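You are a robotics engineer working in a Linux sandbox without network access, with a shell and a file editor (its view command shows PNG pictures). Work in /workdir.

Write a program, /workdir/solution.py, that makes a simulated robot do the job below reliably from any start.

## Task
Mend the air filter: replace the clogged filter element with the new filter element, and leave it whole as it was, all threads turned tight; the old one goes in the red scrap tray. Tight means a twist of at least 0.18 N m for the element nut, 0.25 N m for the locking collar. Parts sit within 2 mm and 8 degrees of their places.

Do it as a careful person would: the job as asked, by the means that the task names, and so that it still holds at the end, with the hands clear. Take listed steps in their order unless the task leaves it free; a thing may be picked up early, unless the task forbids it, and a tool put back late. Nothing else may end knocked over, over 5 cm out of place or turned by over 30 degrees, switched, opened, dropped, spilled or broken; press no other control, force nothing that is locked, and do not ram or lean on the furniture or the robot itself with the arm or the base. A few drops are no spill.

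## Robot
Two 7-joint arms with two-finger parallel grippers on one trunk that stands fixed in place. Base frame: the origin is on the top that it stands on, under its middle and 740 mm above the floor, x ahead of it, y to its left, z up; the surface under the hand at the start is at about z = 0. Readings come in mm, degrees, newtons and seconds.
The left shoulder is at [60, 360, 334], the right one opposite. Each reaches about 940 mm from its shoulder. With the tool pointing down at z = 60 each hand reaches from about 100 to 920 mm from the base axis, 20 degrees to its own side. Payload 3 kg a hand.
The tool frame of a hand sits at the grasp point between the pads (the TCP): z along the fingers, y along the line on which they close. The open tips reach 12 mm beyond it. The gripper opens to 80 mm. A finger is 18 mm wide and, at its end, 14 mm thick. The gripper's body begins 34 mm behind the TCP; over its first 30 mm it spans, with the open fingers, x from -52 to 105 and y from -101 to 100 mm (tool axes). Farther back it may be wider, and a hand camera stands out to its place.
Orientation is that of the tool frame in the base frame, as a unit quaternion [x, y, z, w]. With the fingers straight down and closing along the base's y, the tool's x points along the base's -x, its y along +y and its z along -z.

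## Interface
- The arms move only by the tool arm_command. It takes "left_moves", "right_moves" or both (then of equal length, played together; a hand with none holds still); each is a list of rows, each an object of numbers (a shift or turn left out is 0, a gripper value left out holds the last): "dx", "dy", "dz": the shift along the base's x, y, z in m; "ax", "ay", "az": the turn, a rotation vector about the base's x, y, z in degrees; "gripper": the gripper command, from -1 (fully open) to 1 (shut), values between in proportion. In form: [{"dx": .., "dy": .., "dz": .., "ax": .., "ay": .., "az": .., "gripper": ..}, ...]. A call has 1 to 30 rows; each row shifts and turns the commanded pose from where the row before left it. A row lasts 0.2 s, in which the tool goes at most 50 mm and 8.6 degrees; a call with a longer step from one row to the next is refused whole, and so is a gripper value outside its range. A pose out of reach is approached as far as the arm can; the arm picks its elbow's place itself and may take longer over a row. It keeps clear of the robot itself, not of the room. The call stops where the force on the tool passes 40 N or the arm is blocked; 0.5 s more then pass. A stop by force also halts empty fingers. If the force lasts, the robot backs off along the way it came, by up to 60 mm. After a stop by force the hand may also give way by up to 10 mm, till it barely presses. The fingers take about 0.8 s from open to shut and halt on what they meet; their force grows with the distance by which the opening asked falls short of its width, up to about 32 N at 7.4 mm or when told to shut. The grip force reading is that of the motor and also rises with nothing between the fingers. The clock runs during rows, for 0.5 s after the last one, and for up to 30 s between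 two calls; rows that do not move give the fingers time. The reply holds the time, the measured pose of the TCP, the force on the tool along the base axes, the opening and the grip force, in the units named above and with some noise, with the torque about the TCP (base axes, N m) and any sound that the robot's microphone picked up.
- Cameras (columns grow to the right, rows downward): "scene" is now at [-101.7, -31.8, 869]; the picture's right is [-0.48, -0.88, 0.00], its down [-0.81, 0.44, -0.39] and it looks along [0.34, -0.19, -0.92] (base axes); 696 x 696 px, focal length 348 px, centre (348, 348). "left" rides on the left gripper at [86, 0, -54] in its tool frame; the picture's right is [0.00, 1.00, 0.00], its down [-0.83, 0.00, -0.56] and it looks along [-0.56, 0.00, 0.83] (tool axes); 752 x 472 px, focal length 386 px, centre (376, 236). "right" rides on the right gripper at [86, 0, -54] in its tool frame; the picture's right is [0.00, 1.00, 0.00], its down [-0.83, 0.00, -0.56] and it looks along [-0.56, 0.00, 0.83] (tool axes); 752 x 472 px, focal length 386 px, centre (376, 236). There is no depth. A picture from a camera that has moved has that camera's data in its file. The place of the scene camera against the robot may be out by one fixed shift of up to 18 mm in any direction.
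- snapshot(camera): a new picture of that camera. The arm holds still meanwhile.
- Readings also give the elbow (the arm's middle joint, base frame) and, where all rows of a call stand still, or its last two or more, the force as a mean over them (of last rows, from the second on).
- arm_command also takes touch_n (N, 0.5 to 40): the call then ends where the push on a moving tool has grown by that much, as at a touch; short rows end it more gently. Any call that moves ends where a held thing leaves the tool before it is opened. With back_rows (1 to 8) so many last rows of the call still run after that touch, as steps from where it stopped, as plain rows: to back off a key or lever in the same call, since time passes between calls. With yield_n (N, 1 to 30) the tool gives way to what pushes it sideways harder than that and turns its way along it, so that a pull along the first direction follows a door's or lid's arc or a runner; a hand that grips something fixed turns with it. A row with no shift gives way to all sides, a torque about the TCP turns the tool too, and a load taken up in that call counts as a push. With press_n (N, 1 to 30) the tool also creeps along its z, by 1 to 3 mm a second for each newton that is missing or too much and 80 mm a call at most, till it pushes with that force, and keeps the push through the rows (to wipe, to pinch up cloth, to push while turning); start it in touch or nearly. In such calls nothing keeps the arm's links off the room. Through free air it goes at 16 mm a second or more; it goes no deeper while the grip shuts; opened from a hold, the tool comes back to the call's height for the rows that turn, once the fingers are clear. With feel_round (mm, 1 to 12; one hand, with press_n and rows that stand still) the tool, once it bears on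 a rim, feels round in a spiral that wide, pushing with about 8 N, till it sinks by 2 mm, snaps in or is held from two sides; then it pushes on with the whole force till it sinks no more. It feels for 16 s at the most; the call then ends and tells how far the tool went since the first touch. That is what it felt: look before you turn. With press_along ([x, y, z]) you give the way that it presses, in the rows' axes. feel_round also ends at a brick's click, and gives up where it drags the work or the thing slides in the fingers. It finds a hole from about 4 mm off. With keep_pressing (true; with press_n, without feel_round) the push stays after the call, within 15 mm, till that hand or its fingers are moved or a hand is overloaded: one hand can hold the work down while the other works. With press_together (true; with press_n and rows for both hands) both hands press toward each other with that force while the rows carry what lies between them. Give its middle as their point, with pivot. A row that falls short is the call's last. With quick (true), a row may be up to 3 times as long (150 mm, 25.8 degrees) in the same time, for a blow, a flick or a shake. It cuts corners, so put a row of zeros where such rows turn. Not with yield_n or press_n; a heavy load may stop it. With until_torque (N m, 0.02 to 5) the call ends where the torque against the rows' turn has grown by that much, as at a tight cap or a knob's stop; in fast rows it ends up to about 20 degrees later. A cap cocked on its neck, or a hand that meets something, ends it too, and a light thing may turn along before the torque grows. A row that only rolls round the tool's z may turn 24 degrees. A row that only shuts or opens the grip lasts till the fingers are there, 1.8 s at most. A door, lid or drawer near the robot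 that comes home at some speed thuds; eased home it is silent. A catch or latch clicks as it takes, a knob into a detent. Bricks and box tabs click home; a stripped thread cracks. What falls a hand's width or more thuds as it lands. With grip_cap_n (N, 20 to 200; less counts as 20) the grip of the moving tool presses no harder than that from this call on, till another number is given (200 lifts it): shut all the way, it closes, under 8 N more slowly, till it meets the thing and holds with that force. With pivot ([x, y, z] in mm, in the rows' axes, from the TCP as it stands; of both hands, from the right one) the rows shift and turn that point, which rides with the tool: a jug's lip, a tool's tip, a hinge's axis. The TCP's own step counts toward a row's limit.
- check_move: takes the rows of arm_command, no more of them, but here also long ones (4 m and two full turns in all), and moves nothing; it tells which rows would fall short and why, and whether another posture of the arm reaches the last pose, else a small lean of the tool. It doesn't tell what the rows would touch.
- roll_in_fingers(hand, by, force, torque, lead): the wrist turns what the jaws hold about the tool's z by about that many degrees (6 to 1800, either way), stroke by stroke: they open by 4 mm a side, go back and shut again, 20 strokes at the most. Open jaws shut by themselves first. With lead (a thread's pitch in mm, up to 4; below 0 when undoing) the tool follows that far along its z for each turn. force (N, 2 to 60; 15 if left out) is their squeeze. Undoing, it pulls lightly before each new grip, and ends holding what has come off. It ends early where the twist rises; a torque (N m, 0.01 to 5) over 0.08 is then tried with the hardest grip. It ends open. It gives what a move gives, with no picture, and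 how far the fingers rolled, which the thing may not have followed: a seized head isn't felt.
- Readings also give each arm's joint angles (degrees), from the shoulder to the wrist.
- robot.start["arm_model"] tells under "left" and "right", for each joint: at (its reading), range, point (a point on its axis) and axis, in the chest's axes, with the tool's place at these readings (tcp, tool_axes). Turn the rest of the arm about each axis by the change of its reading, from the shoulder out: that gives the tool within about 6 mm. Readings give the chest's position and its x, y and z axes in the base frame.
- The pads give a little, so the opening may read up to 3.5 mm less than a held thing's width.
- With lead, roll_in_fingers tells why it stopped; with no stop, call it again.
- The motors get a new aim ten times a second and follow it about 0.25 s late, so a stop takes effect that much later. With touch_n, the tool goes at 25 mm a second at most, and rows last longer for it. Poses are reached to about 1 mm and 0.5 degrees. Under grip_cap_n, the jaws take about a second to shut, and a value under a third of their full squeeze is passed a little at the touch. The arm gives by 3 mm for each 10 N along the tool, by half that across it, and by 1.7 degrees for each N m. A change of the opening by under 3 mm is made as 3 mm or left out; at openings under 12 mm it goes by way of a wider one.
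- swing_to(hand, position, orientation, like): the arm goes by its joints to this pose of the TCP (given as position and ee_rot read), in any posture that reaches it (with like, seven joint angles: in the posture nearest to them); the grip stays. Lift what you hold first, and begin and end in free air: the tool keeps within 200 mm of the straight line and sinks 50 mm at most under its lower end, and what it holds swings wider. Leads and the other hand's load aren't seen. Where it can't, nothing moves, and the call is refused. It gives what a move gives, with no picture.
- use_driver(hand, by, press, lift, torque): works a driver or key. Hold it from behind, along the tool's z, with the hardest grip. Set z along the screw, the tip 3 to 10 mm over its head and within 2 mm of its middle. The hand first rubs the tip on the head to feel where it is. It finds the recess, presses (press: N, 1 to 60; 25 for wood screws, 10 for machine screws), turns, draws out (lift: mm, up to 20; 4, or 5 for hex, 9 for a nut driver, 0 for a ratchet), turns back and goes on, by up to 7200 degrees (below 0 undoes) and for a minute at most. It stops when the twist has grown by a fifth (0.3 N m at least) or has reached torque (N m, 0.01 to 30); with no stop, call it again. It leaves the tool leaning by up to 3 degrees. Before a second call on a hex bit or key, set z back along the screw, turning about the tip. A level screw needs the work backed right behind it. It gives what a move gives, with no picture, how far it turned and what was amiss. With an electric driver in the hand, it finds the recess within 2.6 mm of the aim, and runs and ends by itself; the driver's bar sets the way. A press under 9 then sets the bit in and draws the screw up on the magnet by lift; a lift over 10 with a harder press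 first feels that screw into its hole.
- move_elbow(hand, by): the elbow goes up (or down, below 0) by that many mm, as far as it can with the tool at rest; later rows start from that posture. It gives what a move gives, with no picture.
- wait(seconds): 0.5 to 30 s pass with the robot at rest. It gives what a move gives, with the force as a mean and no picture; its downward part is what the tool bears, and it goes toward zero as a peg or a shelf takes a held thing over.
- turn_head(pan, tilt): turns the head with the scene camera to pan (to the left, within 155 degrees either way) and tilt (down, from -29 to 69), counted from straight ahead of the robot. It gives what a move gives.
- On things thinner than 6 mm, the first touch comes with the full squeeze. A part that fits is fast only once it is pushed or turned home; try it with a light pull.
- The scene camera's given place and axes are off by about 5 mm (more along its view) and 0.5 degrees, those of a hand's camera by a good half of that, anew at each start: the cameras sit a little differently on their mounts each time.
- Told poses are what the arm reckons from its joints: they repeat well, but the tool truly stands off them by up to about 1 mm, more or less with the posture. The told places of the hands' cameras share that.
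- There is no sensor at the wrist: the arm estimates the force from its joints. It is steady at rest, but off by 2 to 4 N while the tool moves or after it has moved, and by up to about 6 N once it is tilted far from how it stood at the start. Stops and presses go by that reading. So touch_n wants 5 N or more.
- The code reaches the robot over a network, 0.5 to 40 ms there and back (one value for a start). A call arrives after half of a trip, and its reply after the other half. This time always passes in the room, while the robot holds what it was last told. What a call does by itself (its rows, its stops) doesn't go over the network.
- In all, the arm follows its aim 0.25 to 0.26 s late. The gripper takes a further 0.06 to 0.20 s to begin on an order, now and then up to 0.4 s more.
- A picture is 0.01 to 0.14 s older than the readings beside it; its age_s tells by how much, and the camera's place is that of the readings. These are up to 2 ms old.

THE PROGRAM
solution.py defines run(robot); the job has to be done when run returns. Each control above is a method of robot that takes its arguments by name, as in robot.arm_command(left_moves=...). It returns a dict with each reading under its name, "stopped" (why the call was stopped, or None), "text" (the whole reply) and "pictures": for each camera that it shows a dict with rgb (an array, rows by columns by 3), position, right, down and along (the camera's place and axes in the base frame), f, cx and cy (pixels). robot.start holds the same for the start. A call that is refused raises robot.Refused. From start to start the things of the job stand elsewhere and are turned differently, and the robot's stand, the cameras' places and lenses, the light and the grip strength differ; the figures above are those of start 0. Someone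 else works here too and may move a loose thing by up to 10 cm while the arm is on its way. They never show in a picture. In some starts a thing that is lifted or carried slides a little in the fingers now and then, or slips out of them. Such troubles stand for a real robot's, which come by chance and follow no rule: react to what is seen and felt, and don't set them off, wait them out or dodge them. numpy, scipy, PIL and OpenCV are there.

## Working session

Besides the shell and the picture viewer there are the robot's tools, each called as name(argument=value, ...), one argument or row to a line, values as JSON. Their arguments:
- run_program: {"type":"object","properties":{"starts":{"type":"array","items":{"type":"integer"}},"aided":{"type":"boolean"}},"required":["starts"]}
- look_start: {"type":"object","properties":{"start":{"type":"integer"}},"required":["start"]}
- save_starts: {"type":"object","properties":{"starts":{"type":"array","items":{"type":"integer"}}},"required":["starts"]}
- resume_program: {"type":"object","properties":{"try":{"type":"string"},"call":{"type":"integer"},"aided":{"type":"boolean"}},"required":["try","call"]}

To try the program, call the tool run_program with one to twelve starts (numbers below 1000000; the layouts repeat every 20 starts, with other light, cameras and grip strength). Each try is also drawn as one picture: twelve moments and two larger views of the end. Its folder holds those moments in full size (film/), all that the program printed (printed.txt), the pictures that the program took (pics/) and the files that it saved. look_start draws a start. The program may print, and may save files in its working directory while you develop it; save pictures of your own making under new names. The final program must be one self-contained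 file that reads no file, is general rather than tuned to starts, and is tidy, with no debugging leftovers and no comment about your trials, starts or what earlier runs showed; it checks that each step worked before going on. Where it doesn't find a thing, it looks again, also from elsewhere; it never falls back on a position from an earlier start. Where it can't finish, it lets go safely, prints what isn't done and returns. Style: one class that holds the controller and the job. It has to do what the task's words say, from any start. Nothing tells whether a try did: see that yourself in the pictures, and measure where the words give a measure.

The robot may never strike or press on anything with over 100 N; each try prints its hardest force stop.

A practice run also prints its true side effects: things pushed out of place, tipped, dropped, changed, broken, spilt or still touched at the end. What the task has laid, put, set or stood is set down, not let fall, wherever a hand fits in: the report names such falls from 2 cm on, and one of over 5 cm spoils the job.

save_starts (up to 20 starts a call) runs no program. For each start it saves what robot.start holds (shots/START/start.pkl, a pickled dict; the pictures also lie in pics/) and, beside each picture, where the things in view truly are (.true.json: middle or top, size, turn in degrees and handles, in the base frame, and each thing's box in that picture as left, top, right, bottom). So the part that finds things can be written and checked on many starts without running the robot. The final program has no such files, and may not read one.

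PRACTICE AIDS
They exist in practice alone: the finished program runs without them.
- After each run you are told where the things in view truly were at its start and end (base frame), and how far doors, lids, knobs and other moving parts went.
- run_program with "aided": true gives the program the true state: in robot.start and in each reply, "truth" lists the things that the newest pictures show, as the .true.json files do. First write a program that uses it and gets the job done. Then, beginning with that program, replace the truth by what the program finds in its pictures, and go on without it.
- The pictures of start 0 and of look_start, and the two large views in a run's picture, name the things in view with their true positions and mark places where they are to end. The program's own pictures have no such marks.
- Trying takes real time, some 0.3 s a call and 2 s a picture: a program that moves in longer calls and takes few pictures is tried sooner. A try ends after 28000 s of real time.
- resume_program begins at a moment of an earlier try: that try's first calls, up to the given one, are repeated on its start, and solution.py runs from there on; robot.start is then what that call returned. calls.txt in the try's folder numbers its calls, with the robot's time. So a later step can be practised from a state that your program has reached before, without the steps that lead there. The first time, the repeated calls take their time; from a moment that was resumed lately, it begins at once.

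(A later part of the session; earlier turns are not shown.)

```bash
cd /workdir; sed -n 1,420p dev/core.py
```

```text
"""Mend the air filter: swap the clogged element for the new one and close the filter again.

Lengths are in mm and angles in degrees. A pose is [x, y, z, yaw, roll, tilt] of a TCP. With all
three angles 0 the fingers point down and the hand's camera is on the robot's side; tilt lifts the
camera's side of the hand. The place of a part is the middle of its underside.
"""
from collections import namedtuple

import cv2
import numpy as np
from scipy.optimize import least_squares
from scipy.spatial.transform import Rotation

UP = np.array([0.0, 0.0, 1.0])
SIDE = {'left': 1, 'right': -1}
OTHER = {'left': 'right', 'right': 'left'}

# seat: height of the underside in the filter; grip: TCP over the underside; squeeze: grip force;
# mark: radius, bottom and top of the coloured cylinder by which the cameras know the part.
Part = namedtuple('Part', 'colour mark radius height seat grip width squeeze')
PARTS = {
    'bowl': Part('brass', (5.4, 99.3, 109), 30, 109, 56, 97.5, 38, 200),  # with guard and collar
    'nut': Part('brass', (12.5, 5, 15), 13, 15, 122, 14.7, 24.4, 200),
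    'baffle': Part('blue', (15.2, 0, 7.6), 15.5, 8, 114, 13.2, 29.6, 200),
    'seal': Part('red', (12, 0, 8), 12, 8, 106, 13.4, 21.5, 20),
    'old element': Part('brown', (11.8, 0, 36), 12, 36, 70, 30, 23, 200),
    'new element': Part('white', (11.8, 0, 36), 12, 36, 70, 30, 23, 200),
}
HOUSING = ((62, 0, 11), (40, 11, 44), (26, 44, 56), (17, 56, 70), (4, 70, 128))  # radius, bottom, top
STUD_TOP = 128
TRAY_FLOOR, TRAY_RIM = 4, 22

# grip: height of the TCP on it when tight; length: degrees from tight to free; twist: N m to tighten with.
Thread = namedtuple('Thread', 'width grip pitch length twist')
THREADS = {'collar': Thread(58, 61, 1.5, 1080, 0.5), 'nut': Thread(24.4, 136.7, 1.25, 1520, 0.28)}
NUT_SWING = 240
COLLAR_TILT = 79
LEAFLET_SLOPE = np.radians(54)

# Boxes in the tool frame (lowest corner, highest corner): palm, body, camera and wrist.
HAND = (((-35, -101, -44), (32, 101, -34)), ((-52, -101, -110), (32, 101, -42)),
        ((32, -45, -80), (105, 45, -34)), ((-50, -50, -280), (50, 50, -110)))
CAMERA = np.array([86.0, 0.0, -54.0])
FINGER_ROW = 325  # the fingers fill a hand's picture from this row down

CELL = 4
GRID = np.stack(np.meshgrid(np.arange(-60, 700, CELL), np.arange(-520, 520, CELL), 0.0,
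                            indexing='ij'), -1)[:, :, 0]

View = namedtuple('View', 'eye axes focal centre charts')


def pose(point, yaw=0.0, tilt=0.0):
    return np.array([*point, yaw, 0.0, tilt], float)


def raised(p, by):
    return p + np.array([0, 0, by, 0, 0, 0])[:len(p)]


def at_height(p, z):
    return raised(p, z - p[2])


def attitude(poses):
    return Rotation.from_euler('ZXY', np.asarray(poses)[..., 3:] + [0, 0, 180], degrees=True)


def shoulder(hand):
    return np.array([60.0, 360 * SIDE[hand], 334])


def heading(azimuth):
    angle = np.radians(azimuth)
    return np.stack([np.cos(angle), np.sin(angle), 0 * angle], -1)


def apart(a, b):
    return np.linalg.norm(np.asarray(a)[..., :2] - np.asarray(b)[..., :2], axis=-1)


def ramp(values, low, high):
    return np.clip((values - low) / (high - low), 0, 1)


def disc(radius):
    return cv2.getStructuringElement(cv2.MORPH_ELLIPSE, (2 * int(radius) + 1,) * 2)


def cylinder(base, radius, bottom, top, axis=UP, rings=2, count=32):
    """Points on rings round a cylinder."""
    across = np.cross(axis, [1, 0, 0] if abs(axis[0]) < 0.7 else [0, 1, 0])
    across /= np.linalg.norm(across)
    ring = radius * heading(np.arange(count) * 360 / count) @ [across, np.cross(axis, across), axis]
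    return np.vstack([base + ring + along * axis for along in np.linspace(bottom, top, rings)])


def project(view, points):
    local = (points - view.eye) @ view.axes.T
    return view.centre + view.focal * local[..., :2] / np.maximum(local[..., 2:], 5)


def ground(view, pixels, z):
    """Where the rays through these pixels come down to the height z."""
    flat = (pixels - view.centre) / view.focal
    rays = np.concatenate([flat, np.ones_like(flat[..., :1])], -1) @ view.axes
    return view.eye + rays * (z - view.eye[2]) / np.minimum(rays[..., 2:], -0.02)


def outline(view, points):
    return cv2.convexHull(project(view, points).astype(np.float32))[:, 0]


def sample(view, colour, points):
    """How much of the colour the picture shows at these points; nan outside it."""
    pixels = project(view, points).astype(np.float32).reshape(len(points), -1, 2)
    values = cv2.remap(view.charts[colour], pixels, None, cv2.INTER_NEAREST, borderValue=np.nan)
    return values.reshape(points.shape[:-1])


def blobs(mask):
    return cv2.findContours(mask.astype(np.uint8), cv2.RETR_EXTERNAL, cv2.CHAIN_APPROX_NONE)[0]


class FilterMender:
    def __init__(self, robot):
        self.robot = robot
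        self.readings = robot.start
        self.aim = {hand: np.zeros(6) for hand in SIDE}
        for hand in SIDE:
            self.aim[hand] = self.measured(hand)
        self.hand = 'left'                    # the hand at work; the other one rests
        self.held = None
        self.level = 0.0                      # tilt of the hand at which the held part is upright
        self.mount = {hand: np.zeros(6) for hand in SIDE}  # corrections of the cameras' places
        self.wood = {}                        # the bench's hue in each camera
        self.axes = {}                        # foot of the filter's axis, as each hand finds it
        self.fitted = ['old element', 'seal', 'baffle', 'nut', 'bowl']
        self.places = {}                      # loose parts
        self.parked = {}                      # where they were set down
        self.tray = None                      # corners of the tray's rim
        self.free = None                      # mm to the nearest thing, for each cell of the bench
        self.fixtures = np.zeros((0, 3))      # points on the leaflet and on other work
        self.leaflet = None
        self.wall = 630                       # x of the wall behind the bench
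        self.bowl_turn = 0.0
        self.undone = {'collar': 0, 'nut': 0}  # degrees from tight
        self.loose = set()                    # threads that were felt to be free
        self.missed = []                      # grasps that failed
        self.retries = 16

    # ------------------------------------------------------------------ motion

    def call(self, tool, **arguments):
        self.readings = getattr(self.robot, tool)(**arguments)
        return self.readings

    def command(self, rows, **options):
        return self.call('arm_command', **{self.hand + '_moves': rows}, **options)

    def measured(self, hand=None):
        hand = hand or self.hand
        point = self.readings[hand + '_position']
        turn = Rotation.from_quat(self.readings[hand + '_ee_rot'])
        yaw, roll, tilt = (turn * Rotation.from_euler('y', 180, degrees=True)).as_euler('ZXY', degrees=True)
        near = self.aim[hand][3]
        if tilt < 60:
            near = self.middle_yaw(point, hand) + SIDE[hand] * (self.readings[hand + '_joint angles'][6] + 45)
        return np.array([*point, yaw + 360 * round((near - yaw) / 360), roll, tilt])

    def middle_yaw(self, point, hand=None):
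        """The yaw at which the wrist has the most room both ways."""
        x, y = point[:2] - shoulder(hand or self.hand)[:2]
        return np.degrees(np.arctan2(y, x)) - 45 * SIDE[hand or self.hand]

    def rows(self, way, step, turn):
        poses = [self.aim[self.hand]]
        for goal in way:
            change = goal - poses[-1]
            count = np.ceil(max(np.linalg.norm(change[:3]) / step, np.linalg.norm(change[3:]) / turn) - 1e-3)
            poses.extend(np.linspace(poses[-1], goal, int(count) + 1)[1:])
        if len(poses) == 1:
            return [{}]
        turns = attitude(poses)
        steps = np.hstack([np.diff(poses, axis=0)[:, :3] / 1000,
                           (turns[1:] * turns[:-1].inv()).as_rotvec(degrees=True)])
        return [dict(zip(('dx', 'dy', 'dz', 'ax', 'ay', 'az'), map(float, row))) for row in steps]

    def move(self, *way, step=45, turn=8.2, **options):
        """Follow the way; tells whether the hand came to its end."""
        rows = self.rows(way, step, turn)
        arrived = True
        while rows and arrived:
            reply = self.command(rows[:30], **options)
            arrived = not reply['stopped'] and 'out of reach' not in reply['text']
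            rows = rows[30:]
        self.aim[self.hand] = way[-1]
        error = np.abs(self.measured() - way[-1]).max()
        if error > 2.5 or not arrived:
            self.aim[self.hand] = self.measured()
        return arrived and error < 8

    def go(self, *way, **options):
        if not self.move(*way, **options):
            raise RuntimeError('the %s hand did not get through' % self.hand)

    def settle(self, goal):
        """Go to a pose in free air and take out what the arm is off by."""
        self.go(goal)
        for _ in range(4):
            error = self.measured() - goal
            if np.linalg.norm(error[:2]) < 0.5 and np.abs(error[2:]).max() < 0.9:
                break
            self.aim[self.hand] = self.measured()
            self.go(goal)

    def reachable(self, *way):
        """Whether the arm can follow the way, and keeps off the walls behind and right of the bench."""
        poses = np.linspace([self.aim[self.hand], *way[:-1]], way, 5)[1:].reshape(-1, 6)
        wrists = poses[:, :3] - attitude(poses).apply([0, 0, 207])
        if wrists[:, 0].max() > self.wall - 110 or self.hand == 'right' and self.elbow_out(wrists).max() > 60:
            return False
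        rows = self.rows(way, 600, 40)
        try:
            return 'fall short' not in self.robot.check_move(**{self.hand + '_moves': rows})['text']
        except self.robot.Refused:
            return False

    def elbow_out(self, wrists):
        """How far the elbow stands out beside the shoulder with the wrist at these points."""
        x, y, z = (wrists - shoulder(self.hand)).T
        ahead = np.hypot(x, y) - 88
        span = np.hypot(ahead, z)
        bend = np.arccos(np.clip((span ** 2 + 326 ** 2 - 393 ** 2) / (2 * 326 * span), -1, 1))
        return SIDE[self.hand] * 326 * np.cos(bend + np.arctan2(z, ahead)) * y / np.hypot(x, y)

    def grip(self, width, **options):
        self.command([{'gripper': float(1 - width / 40)}], **options)
        return self.readings[self.hand + '_grip_width']

    def route(self, goal):
        """Up and across to above the goal, at a height where hand and load clear all things."""
        height = 145 + (PARTS[self.held].grip if self.held else 20)
        if 'bowl' in self.fitted:
            height += 40
        start = self.aim[self.hand]
        return [at_height(start, max(start[2], height)), at_height(goal, max(goal[2], height))]

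    def raise_elbow(self):
        """Keep the elbow on top, away from walls and leaflet."""
        if self.readings[self.hand + '_elbow'][2] < 565:
            self.call('move_elbow', hand=self.hand, by=150)

    def use(self, hand):
        """Put the other hand away and work with this one; both go in a wide arc round their shoulders."""
        self.hand = OTHER[hand]
        here, rest = self.aim[self.hand], pose([480, 360 * SIDE[self.hand], 600])
        if np.abs(here - rest).max() > 10:
            bend = [pose([450, 140 * SIDE[self.hand], 430])] if here[0] < 400 else []
            self.go(at_height(here, max(here[2], 290)), *bend, rest)
        self.hand = hand
        if self.aim[hand][2] > 580:
            self.go(pose([450, 140 * SIDE[hand], 430]))

    # ------------------------------------------------------------------ vision

    def snapshot(self):
        picture = self.robot.snapshot(camera=self.hand)['pictures'][self.hand]
        axes = np.array([picture['right'], picture['down'], picture['along']], float)
        view = View(np.array(picture['position'], float), axes, picture['f'],
                    np.array([picture['cx'], picture['cy']]) - 0.5, {})
        logs = np.log(cv2.GaussianBlur(picture['rgb'].astype(np.float32), (0, 0), 0.8) + 6)
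        tones = np.dstack([logs[..., 0] - logs[..., 1], logs[..., 1] - logs[..., 2], logs.mean(2)])
        few = tones[:320:4, ::4].reshape(-1, 3)
        if self.hand not in self.wood:
            self.wood[self.hand] = np.median(few[few[:, 1] > np.percentile(few[:, 1], 40)], axis=0)
        wood = self.wood[self.hand]
        for _ in range(2):
            like = few[apart(few, wood) < 0.06]
            wood = np.median(like, axis=0) if len(like) > 500 else wood
        warm, yellow, light = np.moveaxis(tones - wood, 2, 0)
        grey = -warm - yellow
        red, blue, dark = ramp(warm, 0.35, 0.55), ramp(grey, 0.65, 0.95), ramp(-light, 0.55, 0.85)
        view.charts.update(
            red=red * ramp(-yellow, -0.2, -0.1), blue=blue,
            brass=ramp(yellow, 0.12, 0.3) * (1 - red),
            white=ramp(grey, 0.11, 0.22) * (1 - blue) * (1 - dark),
            black=ramp(grey, 0.05, 0.15) * (1 - blue) * dark,
            brown=ramp(warm, 0.07, 0.15) * (1 - red) * ramp(-light, 0.25, 0.55) * ramp(-yellow, -0.3, -0.2),
            wood=ramp(-np.hypot(warm, 0.8 * yellow), -0.12, -0.07) * ramp(light, -1.1, -0.8))
        return self.corrected(view, self.mount[self.hand])

    @staticmethod
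    def corrected(view, mount):
        return view._replace(eye=view.eye + mount[:3] @ view.axes,
                             axes=Rotation.from_rotvec(mount[3:], degrees=True).as_matrix() @ view.axes)

    def match(self, view, name, place, reach, axis=UP):
        """Slide the part's outline over its colour; gives the best place and how well it fits."""
        radius, bottom, top = PARTS[name].mark
        chart = view.charts[PARTS[name].colour]
        quality = 0.0
        for limit in (reach, min(reach, 3)):
            middle = place + axis * (bottom + top) / 2
            depth = (middle - view.eye) @ view.axes[2]
            pixel = project(view, middle)
            if depth < 50 or np.any(np.abs(pixel - view.centre) > view.centre):
                return place, 0.0
            edge = outline(view, cylinder(place, radius, bottom, top, axis))
            band, pad = max(2, round(2 * view.focal / depth)), int(limit * view.focal / depth) + 2
            corner = np.floor(edge.min(0)) - band - 1
            size = (edge.max(0) - corner + band + 3).astype(int)
            shape = np.zeros(4 * size[::-1], np.uint8)
            cv2.fillConvexPoly(shape, np.round(4 * (edge - corner) + 1.5).astype(np.int32), 255)
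            shape = cv2.resize(shape, size, interpolation=cv2.INTER_AREA).astype(np.float32)
            inner, outer = shape - cv2.erode(shape, disc(band)), cv2.dilate(shape, disc(band)) - shape
            patch = cv2.warpAffine(chart, np.c_[np.eye(2), pad - corner], size + 2 * pad)
            score = cv2.matchTemplate(patch, inner / inner.sum() - outer / outer.sum(), cv2.TM_CCORR)
            _, quality, _, (u, v) = cv2.minMaxLoc(score[1:-1, 1:-1])
            shift = np.array([u + 1.0 - pad, v + 1.0 - pad])
            for i, (a, b, c) in enumerate((score[v + 1, u:u + 3], score[v:v + 3, u + 1])):
                shift[i] += np.clip((c - a) / (2 * max(2 * b - a - c, 1e-6)), -0.5, 0.5)
            place = place + ground(view, pixel + shift, middle[2]) - middle
        return place, quality

    def spot(self, view, name, least=0.4):
        """Places on the bench where the picture shows this part, the best fit first."""
        part = PARTS[name]
        radius, bottom, top = part.mark
        mask = cv2.morphologyEx(view.charts[part.colour], cv2.MORPH_CLOSE, disc(1)) > 0.5
        found = []
        for blob in blobs(mask):
            hull = cv2.convexHull(blob)
            area = cv2.contourArea(hull)
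            if area < 25:
                continue
            middle = ground(view, (hull[:, 0].min(0) + hull[:, 0].max(0)) / 2, (bottom + top) / 2)
            place = at_height(middle, 0)
            if not self.open_bench(view, name, middle):
                continue
            if 0.3 < area / cv2.contourArea(outline(view, cylinder(place, *part.mark))) < 2.5:
                place, quality = self.match(view, name, place, 10)
                if quality > least and (name != 'bowl' or self.shows_collar(view, place)):
                    found.append((place, quality))
        return sorted(found, key=lambda entry: -entry[1])

    def open_bench(self, view, name, point):
        """Whether the point lies on the bench and is seen beside the things that might mislead."""
        if not (-50 < point[0] < 680 and abs(point[1]) < 500):
            return False
        if name != 'bowl' and len(self.fixtures) and apart(self.fixtures[self.fixtures[:, 2] > 30], point).min() < 15:
            return False
        covers = [cylinder(self.axis, 40, 11, 44)] if name != 'bowl' else []
        covers += [cylinder(place, PARTS[other].radius, 0, PARTS[other].height)
                   for other, place in self.others(name).items() if PARTS[other].colour == PARTS[name].colour]
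        if self.leaflet is not None and name != 'bowl':
            covers.append(self.leaflet[self.leaflet[:, 2] < view.eye[2] - 20])
        pixel = tuple(map(float, project(view, point)))
        return all(cv2.pointPolygonTest(outline(view, cover), pixel, False) < 0 for cover in covers)

    @staticmethod
    def shows_collar(view, place):
        ring = cylinder(place, 28.5, 8, 15)
        near = ring[(ring - place)[:, :2] @ (view.eye - place)[:2] > 0]
        return np.nan_to_num(sample(view, 'black', near)).mean() > 0.35

    def spot_tray(self, view):
        for blob in blobs(cv2.morphologyEx(view.charts['red'], cv2.MORPH_CLOSE, disc(2)) > 0.4):
            if self.held == 'seal' and blob[:, 0, 1].max() > FINGER_ROW:
                continue
            rim = ground(view, blob[:, 0].astype(float), TRAY_RIM - 6)
            box = cv2.minAreaRect(rim[:, :2].astype(np.float32))
            if 88 < min(box[1]) and max(box[1]) < 135 and box[0][0] > -50:
                self.tray = np.c_[cv2.boxPoints(box), np.full(4, TRAY_RIM)]
                return True
        return False

    @staticmethod
    def in_tray(view, place):
        """Whether the picture shows the tray's red all round this place."""
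        return np.nanmean(sample(view, 'red', cylinder(at_height(place[:3], TRAY_FLOOR), 19, 0, 0)) > 0.2) > 0.6

    def look(self):
        """Take a picture and bring the places of the loose things up to date."""
        view = self.snapshot()
        seen = ['tray'] if self.spot_tray(view) else []
        for name in PARTS:
            if name in self.fitted or name == self.held:
                continue
            last = self.places.get(name)
            found = self.spot(view, name)
            if last is not None:
                place, quality = self.match(view, name, last, 6)
                found = [(place, quality)] if quality > 0.4 else [f for f in found if apart(f[0], last) < 140]
            if found:
                self.places[name] = found[0][0]
                seen.append(name)
        return view, seen

    # ------------------------------------------------------------------ the bench

    @property
    def axis(self):
        return self.axes.get(self.hand, self.axes['left'])

    def seat(self, name):
        return raised(self.axis, PARTS[name].seat)

    def others(self, name):
        """Places of all parts but this one and the one in the hand."""
        places = {**self.places, **{other: self.seat(other) for other in self.fitted}}
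        return {other: place for other, place in places.items() if other not in (name, self.held)}

    @staticmethod
    def viewpoint(eye, yaw, tilt):
        """The pose that puts the hand's camera at this point."""
        return pose(eye - attitude(pose(eye, yaw, tilt)).apply(CAMERA), yaw, tilt)

    def survey(self):
        """Look over the bench from above, and find the filter, the tray and the new element."""
```

```bash
cd /workdir; sed -n 420,800p dev/core.py
```

```text
        """Look over the bench from above, and find the filter, the tray and the new element."""
        self.use('left')
        self.grip(80)
        seen, wood, red = (np.zeros(GRID.shape[:2], bool) for _ in range(3))
        for stations in (((240, 0, 34), (240, 0, 8)), ((260, 200, 30), (260, 200, 8)), ((300, -130, 30), (300, -130, 8))):
            views = []
            for x, y, tilt in stations:
                self.go(self.viewpoint(np.array([x, y, 520.0]), 0, tilt))
                view = self.snapshot()
                clear = project(view, GRID)[..., 1] < FINGER_ROW
                shown = sample(view, 'wood', GRID)
                seen |= clear & ~np.isnan(shown)
                wood |= clear & (shown > 0.5)
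                red |= clear & (sample(view, 'red', GRID) > 0.3)
                self.spot_tray(view)
                views.append(view)
            things = seen & ~wood & ~red
            if self.find_filter(things, wood | red):
                break
        else:
            raise RuntimeError('the filter was not found')
        self.map_bench(things, wood)
        for view in views:
            for place, _ in self.spot(self.corrected(view, self.mount['left']), 'new element')[:1]:
                self.places.setdefault('new element', place)
        if self.tray is None:
            self.find_tray()
        if 'new element' not in self.places:
            self.places['new element'] = at_height(self.search('new element')[0], 0)

    def find_filter(self, things, bare):
        """Try the islands of the filter's size, until one shows the bowl's brass knob."""
        def share(mask, kernel):
            return cv2.filter2D(mask.astype(np.float32), -1, kernel / kernel.sum(), borderType=cv2.BORDER_CONSTANT)
        ring = disc(95 / CELL) - np.pad(disc(75 / CELL), 95 // CELL - 75 // CELL)
        score = share(things, disc(40 / CELL)) * share(bare, ring)
        while score.max() > 0.55:
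            guess = GRID.reshape(-1, 3)[score.argmax()]
            score[apart(GRID, guess) < 80] = 0
            if not self.reachable(pose(raised(guess, 260))):
                continue
            self.go(pose(raised(guess, 350)), pose(raised(guess, 260)) - [40, 0, 0, 0, 0, 0])
            view = self.snapshot()
            place, quality = self.match(view, 'bowl', raised(guess, PARTS['bowl'].seat), 35)
            if quality > 0.3 and self.shows_collar(view, raised(place, -6)):
                self.calibrate(at_height(place, 0))
                return True
        return False

    def calibrate(self, guess):
        """See the knob from several sides: that gives the filter's axis and the camera's true place."""
        middle = PARTS['bowl'].seat + np.mean(PARTS['bowl'].mark[1:])
        self.mount[self.hand] = np.zeros(6)
        views, pixels = [], []
        for yaw, height, back in ((0, 290, 50), (0, 197, 0), (-88, 197, 0), (-176, 197, 0), (-176, 290, 50)):
            yaw *= SIDE[self.hand]
            goal = pose(raised(guess, height) - back * heading(yaw), yaw)
            if not self.reachable(goal):
                continue
            self.go(goal)
            view = self.snapshot()
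            place, quality = self.match(view, 'bowl', raised(guess, PARTS['bowl'].seat), 16)
            if quality > 0.3:
                views.append(view)
                pixels.append(project(view, at_height(place, middle)))

        def errors(values):
            knob = np.array([*values[6:], middle])
            misses = [project(self.corrected(v, values[:6]), knob) - p for v, p in zip(views, pixels)]
            return np.concatenate([*misses, values[:3] / 3, values[3:6] / 0.3])
        if len(views) < 3:
            raise RuntimeError('the knob of the bowl was not seen well')
        values = least_squares(errors, np.r_[np.zeros(6), guess[:2]], loss='soft_l1').x
        self.mount[self.hand] = values[:6]
        self.axes[self.hand] = np.array([*values[6:], 0.0])

    def map_bench(self, things, wood):
        """Note where the bench is bare, where the leaflet leans and where other work stands."""
        bare = cv2.morphologyEx(wood.astype(np.uint8), cv2.MORPH_CLOSE, disc(1))
        self.free = CELL * cv2.distanceTransform(np.pad(bare, 1), cv2.DIST_L2, 5)[1:-1, 1:-1]
        self.wall = GRID[self.free > 20][:, 0].max(initial=self.wall - 20) + 20
        things = things & (apart(GRID, self.axis) > 85) & (GRID[..., 0] > 170)
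        things = cv2.morphologyEx(things.astype(np.uint8), cv2.MORPH_OPEN, disc(22 / CELL))
        points = [np.zeros((0, 3))]
        for blob in blobs(things):
            edge = GRID[blob[:, 0, 1], blob[:, 0, 0]]
            normals = heading(np.arange(-35, 35.1, 0.5))
            depths = normals @ edge.T
            touching = depths < depths.min(1, keepdims=True) + 6
            best = touching.sum(1).argmax()
            normal, foot = normals[best], edge[touching[best]]
            along = np.cross(UP, normal)
            if np.ptp(foot @ along) > 280:
                slope = normal * np.cos(LEAFLET_SLOPE) + UP * np.sin(LEAFLET_SLOPE)
                self.leaflet = np.array([np.mean(foot @ normal) * normal + s * along + t * slope
                                         for t in np.arange(0, 340, 15)
                                         for s in np.arange(min(foot @ along) - 12, max(foot @ along) + 22, 15)])
                points.append(self.leaflet)
            else:
                points.extend(edge[::3] + z * UP for z in (10, 40, 70, 100))
        self.fixtures = np.vstack(points)

    def sweep(self, centre):
        """Pictures of the bench from many sides, beginning round this point."""
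        spots = sorted(((x, y) for x in (120, 270, 420) for y in (-220, -70, 80, 230)),
                       key=lambda spot: apart(spot, centre))
        looks = [(centre, yaw) for yaw in (0, -90, -180)] + [(spot, yaw) for yaw in (0, -150) for spot in spots]
        for spot, yaw in looks:
            yaw *= SIDE[self.hand]
            way = self.route(pose(np.array([spot[0], spot[1], 310]) - 50 * heading(yaw), yaw))
            if self.reachable(*way):
                self.go(*way)
                yield self.look()[0]

    def find_tray(self):
        if not any(map(self.spot_tray, self.sweep(self.axis))):
            raise RuntimeError('the tray was not found')

    def obstacles(self, name=None, housing=True):
        """Points on all things but the named part."""
        solids = [(self.axis, *size) for size in HOUSING] if housing else []
        for other, place in self.others(name).items():
            if other == 'bowl' and (housing or other not in self.fitted):
                solids += [(place, 30, 0, 17), (place, 24, 17, 84), (place, 19, 84, 107)]
            elif other not in self.fitted or housing:
                solids.append((place, PARTS[other].radius, 0, PARTS[other].height))
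        points = [cylinder(*solid, rings=2 + int(solid[3] - solid[2]) // 15, count=8 + int(solid[1]) // 2)
                  for solid in solids]
        if self.tray is not None:
            points.append(np.linspace(self.tray, np.roll(self.tray, 1, 0), 10).reshape(-1, 3))
        return np.vstack([self.fixtures, *points])

    def clearance(self, goal, opening, points):
        """The least room between the hand at this pose and the points."""
        points = points[apart(points, goal) < 360]
        local = (points - goal[:3]) @ attitude(goal).as_matrix()
        fingers = ((-10, -opening / 2 - 20, -34), (10, opening / 2 + 20, 12))
        room = 100.0
        for low, high in (fingers, *HAND):
            outside = np.maximum(low - local, local - high)
            gaps = np.linalg.norm(np.maximum(outside, 0), axis=1) + np.minimum(outside.max(1), 0)
            room = gaps.min(initial=room)
        if goal[5] > 60:  # level hand: wrist and forearm come down as well
            bulge = -90 * SIDE[self.hand]
            for ball in ((60, 0, -207), (86, bulge, -207), (190, 0.8 * bulge, -235)):
                room = (np.linalg.norm(local - ball, axis=1) - 78).min(initial=room)
        return room

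    def postures(self, name, point, tilt, yaws=None, prefer=None):
        """Poses for the TCP at this point that leave the hand room, with their rank, the best first."""
        middle = self.middle_yaw(point)
        prefer = (self.aim[self.hand][3] + middle) / 2 if prefer is None else prefer
        points = self.obstacles(name, housing=apart(point, self.axis) > 5)
        ranked = []
        for yaw in middle + np.arange(-150, 151, 15) if yaws is None else yaws:
            goal = pose(point, yaw, tilt)
            room = self.clearance(goal, PARTS[name].width + 22, points) if point[2] < 90 or name != 'bowl' else 20
            if room > 0:
                misses = sum(np.abs(goal - missed).max() < 25 for missed in self.missed)
                ranked.append((min(room, 20) - abs(yaw - prefer) / 30 - 6 * misses, goal))
        return sorted(ranked, key=lambda entry: -entry[0])

    def first_reachable(self, ranked):
        """The best pose that the arm reaches, with a little to spare toward the trunk."""
        for _, goal in ranked:
            spare = goal - np.r_[12 * goal[:2] / np.hypot(*goal[:2]), 8, 0, 0, 0]
            if self.reachable(*self.route(goal), raised(goal, 30), spare):
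                return goal
        return None

    def parking(self, name):
        """Bare places where the part can stand out of the way and be taken again, the best first."""
        part = PARTS[name]
        cells = GRID[::4, ::4].reshape(-1, 3)
        room = self.free[::4, ::4].ravel() - part.radius - 25
        tall = name == 'bowl'
        room = np.minimum(room, apart(cells, self.axis) - (150 if tall else 115))
        for other, place in self.others(name).items():
            if other not in self.fitted:
                room = np.minimum(room, apart(cells, place) - (140 if tall or other == 'bowl' else 62))
        if self.tray is not None:
            room = np.minimum(room, apart(cells, self.tray.mean(0)) - (170 if tall else 115))
        cost = apart(cells, self.axis) - 3 * np.minimum(room, 0) + 3 * np.maximum(170 - cells[:, 0], 0)
        usable = np.flatnonzero((room > -40) & (self.free[::4, ::4].ravel() > part.radius + 12)
                                & (apart(cells, shoulder('left')) > 305))
        chosen = []
        for cell in cells[usable[np.argsort(cost[usable])]]:
            if len(chosen) < 14 and all(apart(cell, other) > 35 for other in chosen):
                chosen.append(cell)
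        return chosen

    def release_pose(self, name, goal, tilt, yaw):
        """Where the TCP sets the part down in the filter, in the tray or on the bench."""
        part = PARTS[name]
        yaws = [yaw - self.bowl_turn] if name == 'bowl' and goal == 'filter' else None
        if goal == 'filter':
            places = [self.seat(name)]
        elif goal == 'tray':
            middle = at_height(self.tray.mean(0), TRAY_FLOOR)
            places = [middle] + [at_height(middle + 0.4 * (corner - middle), TRAY_FLOOR) for corner in self.tray]
        else:
            places = self.parking(name)
        for place in places:
            ranked = self.postures(name, raised(place, part.grip), tilt, yaws, yaw if name == 'bowl' else None)
            found = self.first_reachable([entry for entry in ranked if goal != 'bench' or entry[0] > 8])
            if found is not None:
                return found
        return None

    def plan(self, name, goal):
        """Choose the hand and the grasp with which the part can be both taken and set down."""
        for hand in SIDE:
            self.use(hand)
            place = self.seat(name) if name in self.fitted else self.places[name]
            point = raised(place, PARTS[name].grip)
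            prefer = self.middle_yaw(point) - NUT_SWING / 2 if name == 'nut' and name in self.fitted else None
            options = []
            for tilt in (0, -14, 14, -27, 27) if 'element' in name else (0,):
                options.append(self.postures(name, point, tilt, prefer=prefer))
            for least in (5, -100):
                for ranked in options:
                    for entry in [entry for entry in ranked if entry[0] > least]:
                        grasp = self.first_reachable([entry])
                        if grasp is None:
                            continue
                        if self.release_pose(name, goal, grasp[5], grasp[3]) is not None:
                            return grasp
                        if name != 'bowl':
                            break
        raise RuntimeError('no hand can bring the %s to the %s' % (name, goal))

    # ------------------------------------------------------------------ handling

    def lookout(self, goal):
        """Go above the goal, a little back from it so that the camera sees it at a slant, and look."""
        way = self.route(goal)
        eye = way[1][:3] + attitude(goal).apply(CAMERA)
        slant = (24 if self.held else 32) - min(goal[5], 0)
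        back = np.clip(eye[2] * np.tan(np.radians(slant)) - apart(eye, goal), 0, 130)
        behind = way[1] - np.r_[back * heading(goal[3]), 0, 0, 0]
        if self.reachable(way[0], behind, way[1]):
            way[1] = behind
        self.go(*way)
        self.raise_elbow()
        return self.look()

    def approach(self, name, goal):
        """Bring the open hand just over the part, following it if it has been moved; gives the grasp."""
        part = PARTS[name]
        for _ in range(6):
            grasp = self.plan(name, goal)
            self.missed.append(grasp)
            hover = raised(grasp, part.height - part.grip + 28)
            self.grip(part.width + 22)
            if name in self.fitted:
                self.go(*self.route(grasp))
                self.settle(at_height(hover, max(hover[2], STUD_TOP + 20)))
                return grasp
            self.lookout(grasp)
            if apart(self.places[name], grasp) > 12 or not self.postures(name, grasp[:3], grasp[5], [grasp[3]]):
                continue
            self.go(*self.route(grasp), hover)
            if name not in self.look()[1]:
                raise RuntimeError('the %s is not where it was' % name)
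            if apart(self.places[name], grasp) < 12:
                grasp[:2] = hover[:2] = self.places[name][:2]
                self.settle(hover)
                return grasp
        raise RuntimeError('the hand did not get to the %s' % name)

    def holds(self, name):
        return abs(self.readings[self.hand + '_grip_width'] - PARTS[name].width) < (6 if name == 'seal' else 3.5)

    def take(self, name, grasp):
        """Close on the part and lift it clear."""
        part = PARTS[name]
        if not self.move(grasp, step=5, touch_n=8) and self.measured()[2] > grasp[2] + 3:
            raise RuntimeError('the fingers did not get down to the %s' % name)
        if name == 'nut' and name in self.fitted:
            self.undo(name, *self.nut_arc())
        else:
            self.grip(0, grip_cap_n=part.squeeze)
        if not self.holds(name):
            raise RuntimeError('the fingers did not close on the %s' % name)
        self.missed.clear()
        self.held, self.level = name, grasp[5]
        here = self.aim[self.hand]
        if name in self.fitted:
            if name == 'bowl' and not all(self.comes_up() or self.comes_up() for _ in range(4)):
                self.loose.clear()
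                raise RuntimeError('the collar still holds the bowl')
            self.go(at_height(here, STUD_TOP + part.grip + (22 if name == 'bowl' else 6)), step=5, touch_n=15)
            self.loose.clear()
            self.fitted.remove(name)
        else:
            self.go(raised(here, 20), step=10)
        self.places[name] = at_height(here[:3], 0)

    def let_go(self):
        """Open the fingers and rise clear of what they held."""
        part = PARTS[self.held]
        self.grip(part.width + 20)
        self.held = None
        here = self.aim[self.hand]
        self.go(raised(here, part.height - part.grip + 28), step=15)

    def set_down(self, name, goal):
        """Stand the held part on the bench or in the tray."""
        yaw = self.aim[self.hand][3]
        for _ in range(5):
            release = self.release_pose(name, goal, self.level, yaw)
            if release is None:
                raise RuntimeError('no place was found for the %s' % name)
            view, _ = self.lookout(release)
            if goal == 'tray':
                if not self.in_tray(view, release):
                    self.find_tray()
                    continue
                clear = cv2.pointPolygonTest(self.tray[:, :2].astype(np.float32), tuple(release[:2]), True) > 24
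            else:
                near = [apart(place, release) - PARTS[other].radius for other, place in self.others(name).items()]
                clear = min(near) > PARTS[name].radius + 10 and apart(self.tray.mean(0), release) > 95
            if clear and self.postures(name, release[:3], self.level, [release[3]]):
                break
        else:
            raise RuntimeError('no place stayed free for the %s' % name)
        self.go(*self.route(release), raised(release, 22), step=35)
        for _ in range(3):
            if self.holds(name) and self.measured()[2] > release[2] + 2.5:
                self.move(raised(release, -6), step=2, touch_n=6)
        if not self.holds(name) or self.measured()[2] > release[2] + 18:
            raise RuntimeError('the %s did not come down on the %s' % (name, goal))
        if name == 'bowl':
            self.bowl_turn += release[3] - yaw
        self.places[name] = self.parked[name] = raised(release[:3], -PARTS[name].grip)
        self.let_go()
        view, seen = self.look()
        if name not in seen or goal == 'tray' and not self.in_tray(view, self.places[name]):
            raise RuntimeError('the %s is not where it was set down' % name)

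    def fit(self, name):
        """Slide the held part down over the stud onto its seat."""
        part = PARTS[name]
        yaw = self.aim[self.hand][3]
        release = self.release_pose(name, 'filter', self.level, yaw)
        if release is None:
            raise RuntimeError('the %s cannot be brought over the filter' % name)
        if name == 'nut':
            release = self.astride(name, self.nut_arc()[1], THREADS[name].length)
        self.go(*self.route(release))
        self.settle(at_height(release, STUD_TOP + part.grip + (24 if name == 'bowl' else 10)))
        due = raised(self.measured()[:3], -part.grip)
        place, quality = self.match(self.snapshot(), name, due, 9)
        if quality > 0.3 and abs((place - due) @ heading(release[3])) > 4:
            raise RuntimeError('the %s has slid in the fingers' % name)
        self.move(raised(release, -6), step=2.5, touch_n=7)
        for _ in range(2):
            if name != 'nut' and self.holds(name) and self.measured()[2] > release[2] + 2.5:
                self.command([{}, {}], press_n=8, feel_round=5, press_along=[0, 0, -1])
                self.aim[self.hand] = self.measured()
        if not self.holds(name) or self.measured()[2] > release[2] + 9:
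            raise RuntimeError('the %s did not go down over the stud' % name)
        if name == 'nut':
            self.start_nut()
        if name == 'bowl':
            self.bowl_turn += release[3] - yaw
        self.let_go()
        place, quality = self.match(self.snapshot(), name, raised(release[:3], -part.grip), 8)
        if quality < 0.25 or apart(place, self.axis) > 5:
            raise RuntimeError('the %s does not sit in its place' % name)
        self.fitted.append(name)
        del self.places[name]

    def persist(self, work, remedy):
        """Do the work; after a mishap, free the hand, apply the remedy and do it again."""
        failed = False
        while True:
            try:
                if failed:
                    self.empty_hand()
                    remedy()
```

```bash
cd /workdir; sed -n 800,1160p dev/core.py
```

```text
                    remedy()
                return work()
            except RuntimeError as mishap:
                if not self.retries:
                    raise
                print('Trying again: %s.' % mishap)
                self.retries -= 1
                failed = True

    def bring(self, name, goal):
        """Bring a part to the filter, the tray or the bench."""
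        def work():
            if name in self.fitted and goal == 'filter':
                return
            if name == 'bowl' and name in self.fitted and 'collar' not in self.loose:
                self.turn_collar(self.undo)
            self.take(name, self.approach(name, goal))
            if goal == 'filter':
                self.fit(name)
            else:
                self.set_down(name, goal)
        self.persist(work, lambda: name in self.fitted or self.recover(name))

    def empty_hand(self):
        """Set down whatever is still held, and rise."""
        name = self.held
        self.call('wait', seconds=1.0)
        if name and self.holds(name) and name not in self.fitted:
            self.set_down(name, 'bench')
        else:
            self.held = None
            self.grip(min(80, max(50, self.readings[self.hand + '_grip_width'] + 15)))
        self.aim[self.hand] = self.measured()
        self.go(self.route(self.aim[self.hand])[0], step=15)

    # ------------------------------------------------------------------ parts that went astray

    def search(self, name):
        """Find a part on the stud or on the bench; gives the middle and the axis of its mark."""
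        self.use('left')
        self.grip(80)
        decoys = []
        for view in self.sweep(self.places.get(name, self.axis)):
            on_stud = max((self.match(view, name, raised(self.axis, z), 4)
                           for z in range(PARTS[name].seat, STUD_TOP + 5, 6)), key=lambda entry: entry[1])
            for place, _ in [on_stud] * bool(on_stud[1] > 0.35) + self.spot(view, name, 0.15):
                if all(np.linalg.norm(place - decoy) > 20 for decoy in decoys):
                    found = self.inspect(name, raised(place, np.mean(PARTS[name].mark[1:])))
                    if found:
                        return found
                    decoys.append(place)
        raise RuntimeError('the %s was not found' % name)

    def inspect(self, name, guess):
        """See what is there from all sides; gives its middle and axis if it has the part's shape."""
        points, views = self.obstacles(name), []
        for yaw in self.middle_yaw(guess) + np.array([135, 45, -45, -135]):
            for height in (115, 210):
                goal = self.viewpoint(raised(guess, height) - 0.8 * height * heading(yaw), yaw, 0)
                if self.clearance(goal, 80, points) > 20 and self.reachable(*self.route(goal), goal):
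                    self.go(*self.route(goal), goal)
                    views.append(self.snapshot())
                    break
        return self.fit_cylinder(name, guess, views)

    @staticmethod
    def fit_cylinder(name, guess, views):
        """Lay the part's mark between the planes that graze its colour in these pictures."""
        radius, bottom, top = PARTS[name].mark
        ways, normals, offsets = heading(np.arange(0, 360, 15))[:, :2], [], []
        for view in views:
            pixel, scale = project(view, guess), view.focal / np.linalg.norm(guess - view.eye)
            mask = cv2.morphologyEx(view.charts[PARTS[name].colour], cv2.MORPH_CLOSE, disc(2)) > 0.4
            near = [blob for blob in blobs(mask) if cv2.pointPolygonTest(blob, pixel, True) > -12 * scale
                    and 8 < cv2.minEnclosingCircle(blob)[1] / scale + 4 < 45]
            if near:
                reach = ((max(near, key=cv2.contourArea)[:, 0] - view.centre) @ ways.T).max(0) + 0.3
                planes = np.c_[ways, -reach / view.focal] @ view.axes
                normals.append(planes / np.linalg.norm(planes, axis=1, keepdims=True))
                offsets.append(normals[-1] @ view.eye)
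        if len(normals) < 2:
            return None
        normals, offsets = np.vstack(normals), np.concatenate(offsets)
        leans, azimuths = (angles.ravel() for angles in np.mgrid[0:91:5, 0:360:5])
        axes = heading(azimuths) * np.sin(np.radians(leans))[:, None] + UP * np.cos(np.radians(leans))[:, None]
        cosines = np.abs(axes @ normals.T)
        targets = offsets - cosines * (top - bottom) / 2 - radius * np.sqrt(1 - np.minimum(cosines, 1) ** 2)
        weights = np.ones_like(targets)
        for _ in range(8):
            middles = np.linalg.solve(np.einsum('an,ni,nj->aij', weights, normals, normals),
                                      ((weights * targets) @ normals)[..., None])[..., 0]
            weights = 1 / (1 + (middles @ normals.T - targets) ** 2)
        best = weights.mean(1).argmax()
        if weights[best].mean() < 0.55 or middles[best][2] < -2:
            return None
        return middles[best], UP if leans[best] < 20 or name == 'bowl' else axes[best]

    def upside_down(self, name, place):
        return name == 'nut' and place[2] < -2.5

    def pick_up(self, name, middle, axis):
        """Take a part as it lies, in such a way that the hand can turn it upright."""
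        part = PARTS[name]
        radius, bottom, top = part.mark
        floor = middle[2] - (top - bottom) / 2 * axis[2] - radius * np.hypot(*axis[:2])
        point = middle + min(part.grip - (bottom + top) / 2, (top - bottom) / 2 + 1.5) * axis
        azimuth = np.degrees(np.arctan2(axis[1], axis[0]))
        for hand in SIDE:
            self.use(hand)
            yaws = [yaw for yaw in azimuth + np.arange(-450, 451, 15) if abs(yaw - self.middle_yaw(point)) < 155]
            options = []
            for tilt in (-20, -10, 0, 15, 30, 45):
                tips = 12 * np.cos(np.radians(tilt)) + 9 * abs(np.sin(np.radians(tilt)))
                for rank, grasp in self.postures(name, at_height(point, max(point[2], floor + tips + 1.5)), tilt, yaws):
                    lean = np.degrees(np.arctan2(axis @ heading(grasp[3]), axis[2]))
                    askew = np.degrees(np.arcsin(abs(axis @ heading(grasp[3] + 90))))
                    level = np.clip(tilt - lean, -20, 45)
                    cost = abs(tilt - lean - level) / 2 + askew / 2 + max(abs(tilt), abs(level)) / 10
                    if askew < 35:
                        options.append((min(rank, 12) - cost, grasp, level))
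            for rank, grasp, level in sorted(options, key=lambda option: -option[0])[:40]:
                if self.first_reachable([(rank, grasp)]) is not None:
                    self.missed.append(grasp)
                    self.grip(part.width + 22)
                    self.go(*self.route(grasp))
                    self.settle(raised(grasp, 30))
                    self.take(name, grasp)
                    self.level = level
                    return True
        return False

    def turn_over(self, name):
        """Pass the held part to the other hand, which takes it from its far side."""
        def way(gap):
            side = SIDE[self.hand]
            return [pose([400, 20 + 110 * side, 400], 55 * side), pose([390, 20 + 100 * side, 360], 80 * side, 45),
                    np.array([390, 20 + 70 * side, 350, 90 * side, 45, 90]),
                    np.array([390, 20 + gap * side, 350, 90 * side, 45, 90])]
        part, giver, taker = PARTS[name], self.hand, OTHER[self.hand]
        out = []
        try:
            for self.hand, gap in ((giver, 0), (taker, 2 * part.grip - part.height + 20)):
                if self.hand == taker:
                    self.grip(part.width + 22)
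                self.go(self.route(self.aim[self.hand])[0], way(gap)[0])
                out.append(self.hand)
                self.go(*way(gap)[1:])
                self.settle(way(gap)[-1])
            self.move(way(2 * part.grip - part.height)[-1], step=4, touch_n=8)
            self.grip(0, grip_cap_n=part.squeeze)
            if not self.holds(name):
                self.grip(part.width + 22)
                raise RuntimeError('the other hand did not get the %s' % name)
            self.hand = giver
            self.grip(part.width + 22)
            giver, taker = taker, giver
        finally:
            for self.hand in sorted(out, key=giver.__eq__):
                self.go(*way(0)[2::-1], step=30)
            self.use(giver)

    def recover(self, name):
        """Find a part that went astray and stand it, the right way up, on a bare place."""
        part = PARTS[name]
        for _ in range(6):
            middle, axis = self.search(name)
            place = raised(middle, -np.mean(part.mark[1:]))
            if axis[2] == 1 and apart(place, self.axis) < 4 and -3 < place[2] - part.seat < (9 if name == 'nut' else 5):
                self.fitted.append(name)
                self.places.pop(name, None)
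                return
            self.places[name] = at_height(place, 0)
            parked = axis[2] == 1 and (name == 'bowl' or apart(place, self.parked.get(name, self.axis)) < 18)
            if parked and not self.upside_down(name, place):
                return
            if not self.pick_up(name, middle, axis):
                if apart(self.places.get('bowl', self.axis), place) > 150 or 'bowl' in self.fitted:
                    raise RuntimeError('no hand gets at the %s' % name)
                self.bring('bowl', 'bench')
                continue
            if parked:
                self.turn_over(name)
            self.set_down(name, 'bench')
        raise RuntimeError('the %s does not stay upright' % name)

    # ------------------------------------------------------------------ threads

    def nut_arc(self):
        middle = self.middle_yaw(self.axis)
        return middle - NUT_SWING / 2, middle + NUT_SWING / 2

    def astride(self, name, yaw, undone):
        """The hand on the nut or the collar, when that is so many degrees from tight."""
        thread = THREADS[name]
        z = thread.grip + np.clip(undone, 0, thread.length) / 360 * thread.pitch
        return self.beside(yaw, z, 3) if name == 'collar' else pose(raised(self.axis, z), yaw)

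    def stroke(self, name, start, end, **options):
        """Take a new hold and turn; gives the angle, and whether the hand went the whole way."""
        width, undone = THREADS[name].width, self.undone[name]
        self.grip(width + 14)
        self.go(*[self.astride(name, yaw, undone) for yaw in np.linspace(self.aim[self.hand][3], start, 3)[1:]])
        if name == 'collar':
            self.raise_elbow()
        self.settle(self.astride(name, start, undone))
        if abs(self.grip(0, grip_cap_n=200) - width) > 4:
            raise RuntimeError('the fingers did not close on the %s' % name)
        arrived = self.move(*[self.astride(name, yaw, undone + yaw - start)
                              for yaw in np.linspace(start, end, 3)[1:]], **options)
        angle = self.measured()[3] - start
        self.undone[name] += angle
        return abs(angle), arrived

    def comes_up(self):
        """Try the held part with a light, lasting pull; if it comes, the hand stays up."""
        before = self.measured()[2]
        goal = at_height(self.aim[self.hand], before + 3.5)
        rows = self.rows([goal], 1, 1)
        self.command(rows + [{}] * 4)
        if self.measured()[2] > before + 2:
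            self.aim[self.hand] = goal
            return True
        self.command([{'dz': -row['dz']} for row in rows])
        return False

    def undo(self, name, low, high):
        """Turn till it is free of its thread; it is then still held."""
        length = THREADS[name].length
        limit = self.undone[name] + 2 * length
        while self.undone[name] < limit:
            if not self.stroke(name, low, high)[1]:
                raise RuntimeError('the %s does not turn' % name)
            here = self.aim[self.hand]
            if self.undone[name] > length - 30 and self.comes_up():
                if name == 'collar':
                    self.go(raised(here, 1), step=1)
                self.undone[name] = length
                self.loose.add(name)
                return
        raise RuntimeError('the %s does not come off' % name)

    def start_nut(self):
        """Turn the held nut onto the stud, and feel that it has caught."""
        self.go(self.aim[self.hand] - [0, 0, 1.5, NUT_SWING, 0, 0])
        if not self.holds('nut') or self.comes_up():
            raise RuntimeError('the nut did not take its thread')
        self.undone['nut'] = THREADS['nut'].length - NUT_SWING

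    def tighten(self, name, low, high):
        """Turn till three strokes in a row have ended at the twist."""
        thread, stops = THREADS[name], 0
        limit = self.undone[name] - thread.length - 900
        while stops < 3 and self.undone[name] > limit:
            near = self.undone[name] < high - low + 100
            angle, arrived = self.stroke(name, high, low, turn=3.9 if near else 8.2, until_torque=thread.twist)
            stops = 0 if arrived else stops + 1 if angle < 40 else 1
        if stops < 3 or self.undone[name] > 400:
            self.undone[name] = thread.length
            raise RuntimeError('the %s did not run down and come tight' % name)
        self.undone[name] = 0

    def tighten_nut(self):
        low, high = self.nut_arc()
        self.go(self.astride('nut', low, self.undone['nut']), step=8)
        try:
            self.tighten('nut', low, high)
        finally:
            self.grip(45)
            self.go(raised(self.aim[self.hand], 30), step=15)

    def beside(self, yaw, z, gap):
        """The level hand astride the filter."""
        return pose(raised(self.axis, z) + gap * heading(yaw), yaw, COLLAR_TILT)

    def way_in(self, yaw):
        return [pose(raised(self.axis, 290)), self.beside(50 * SIDE[self.hand], 240, 10),
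                self.beside(yaw, 200, 10), self.beside(yaw, THREADS['collar'].grip + 2, 8)]

    def collar_arc(self):
        """Choose the hand for the collar, and the yaws between which it has room to swing."""
        def widest(yaws):
            runs = np.split(np.sort(yaws), np.flatnonzero(np.diff(np.sort(yaws)) > 5) + 1)
            return max(runs, key=len)
        for hand, least_room, least_swing in (('left', 10, 30), ('left', 4, 20), ('right', 10, 25), ('left', 0, 15),
                                              ('right', -3, 20), ('left', -8, 10), ('right', -8, 10)):
            working, self.hand, side = self.hand, hand, SIDE[hand]
            points = self.obstacles(housing=False)
            yaws = widest([yaw for yaw in side * np.arange(25, 111, 5)
                           if self.clearance(self.astride('collar', yaw, 0), 80, points) > least_room])
            self.hand = working
            if 5 * (len(yaws) - 1) < least_swing:
                continue
            self.use(hand)
            self.go(*self.route(pose(raised(self.axis, 290))))
            yaws = widest([yaw for yaw in yaws if self.reachable(*self.way_in(yaw + 4 * side))])
            if 5 * (len(yaws) - 1) >= least_swing:
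                return yaws[0], yaws[-1]
        raise RuntimeError('no hand has room at the collar')

    def turn_collar(self, work):
        """Take a level hand to the collar, do the work there, and take it out again."""
        self.grip(80)
        self.lookout(pose(raised(self.axis, 300), self.aim[self.hand][3]))
        low, high = self.collar_arc()
        if self.hand not in self.axes:
            self.calibrate(self.axis)
        way = self.way_in(5 * round((low + high) / 10))
        self.grip(80)
        self.go(*self.route(way[0]), *way[1:3])
        try:
            self.go(way[3], step=20)
            self.raise_elbow()
            work('collar', low, high)
        finally:
            self.grip(80)
            self.go(self.astride('collar', way[3][3], 360))
            self.raise_elbow()
            self.go(at_height(way[3], 90), *way[2::-1], step=30)

    # ------------------------------------------------------------------ the job

    def fasten(self, name):
        """Put on the nut or the bowl and turn its thread tight; if that fails, seat it anew."""
        def work():
            self.bring(name, 'filter')
            if name == 'nut':
                self.tighten_nut()
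            else:
                self.turn_collar(self.tighten)
        self.persist(work, lambda: self.bring(name, 'bench'))

    def mend(self):
        steps = [('look over the bench', self.survey, ())]
        steps += [('take off the ' + name, self.bring, (name, 'bench')) for name in ('bowl', 'nut', 'baffle', 'seal')]
        steps += [('put the old element in the tray', self.bring, ('old element', 'tray'))]
        steps += [('fit the ' + name, self.bring, (name, 'filter')) for name in ('new element', 'seal', 'baffle')]
        steps += [('fit and tighten the nut', self.fasten, ('nut',)),
                  ('fit the bowl and tighten the collar', self.fasten, ('bowl',))]
        for index, (_, step, arguments) in enumerate(steps):
            try:
                step(*arguments)
            except (RuntimeError, self.robot.Refused) as mishap:
                print('Stopped: %s. Not done: %s.' % (mishap, ', '.join(s[0] for s in steps[index:])))
                try:
                    self.empty_hand()
                except (RuntimeError, self.robot.Refused) as mishap:
                    print('The hand is not clear: %s.' % mishap)
                return
        print('The filter is mended.')


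def run(robot):
    FilterMender(robot).mend()
```

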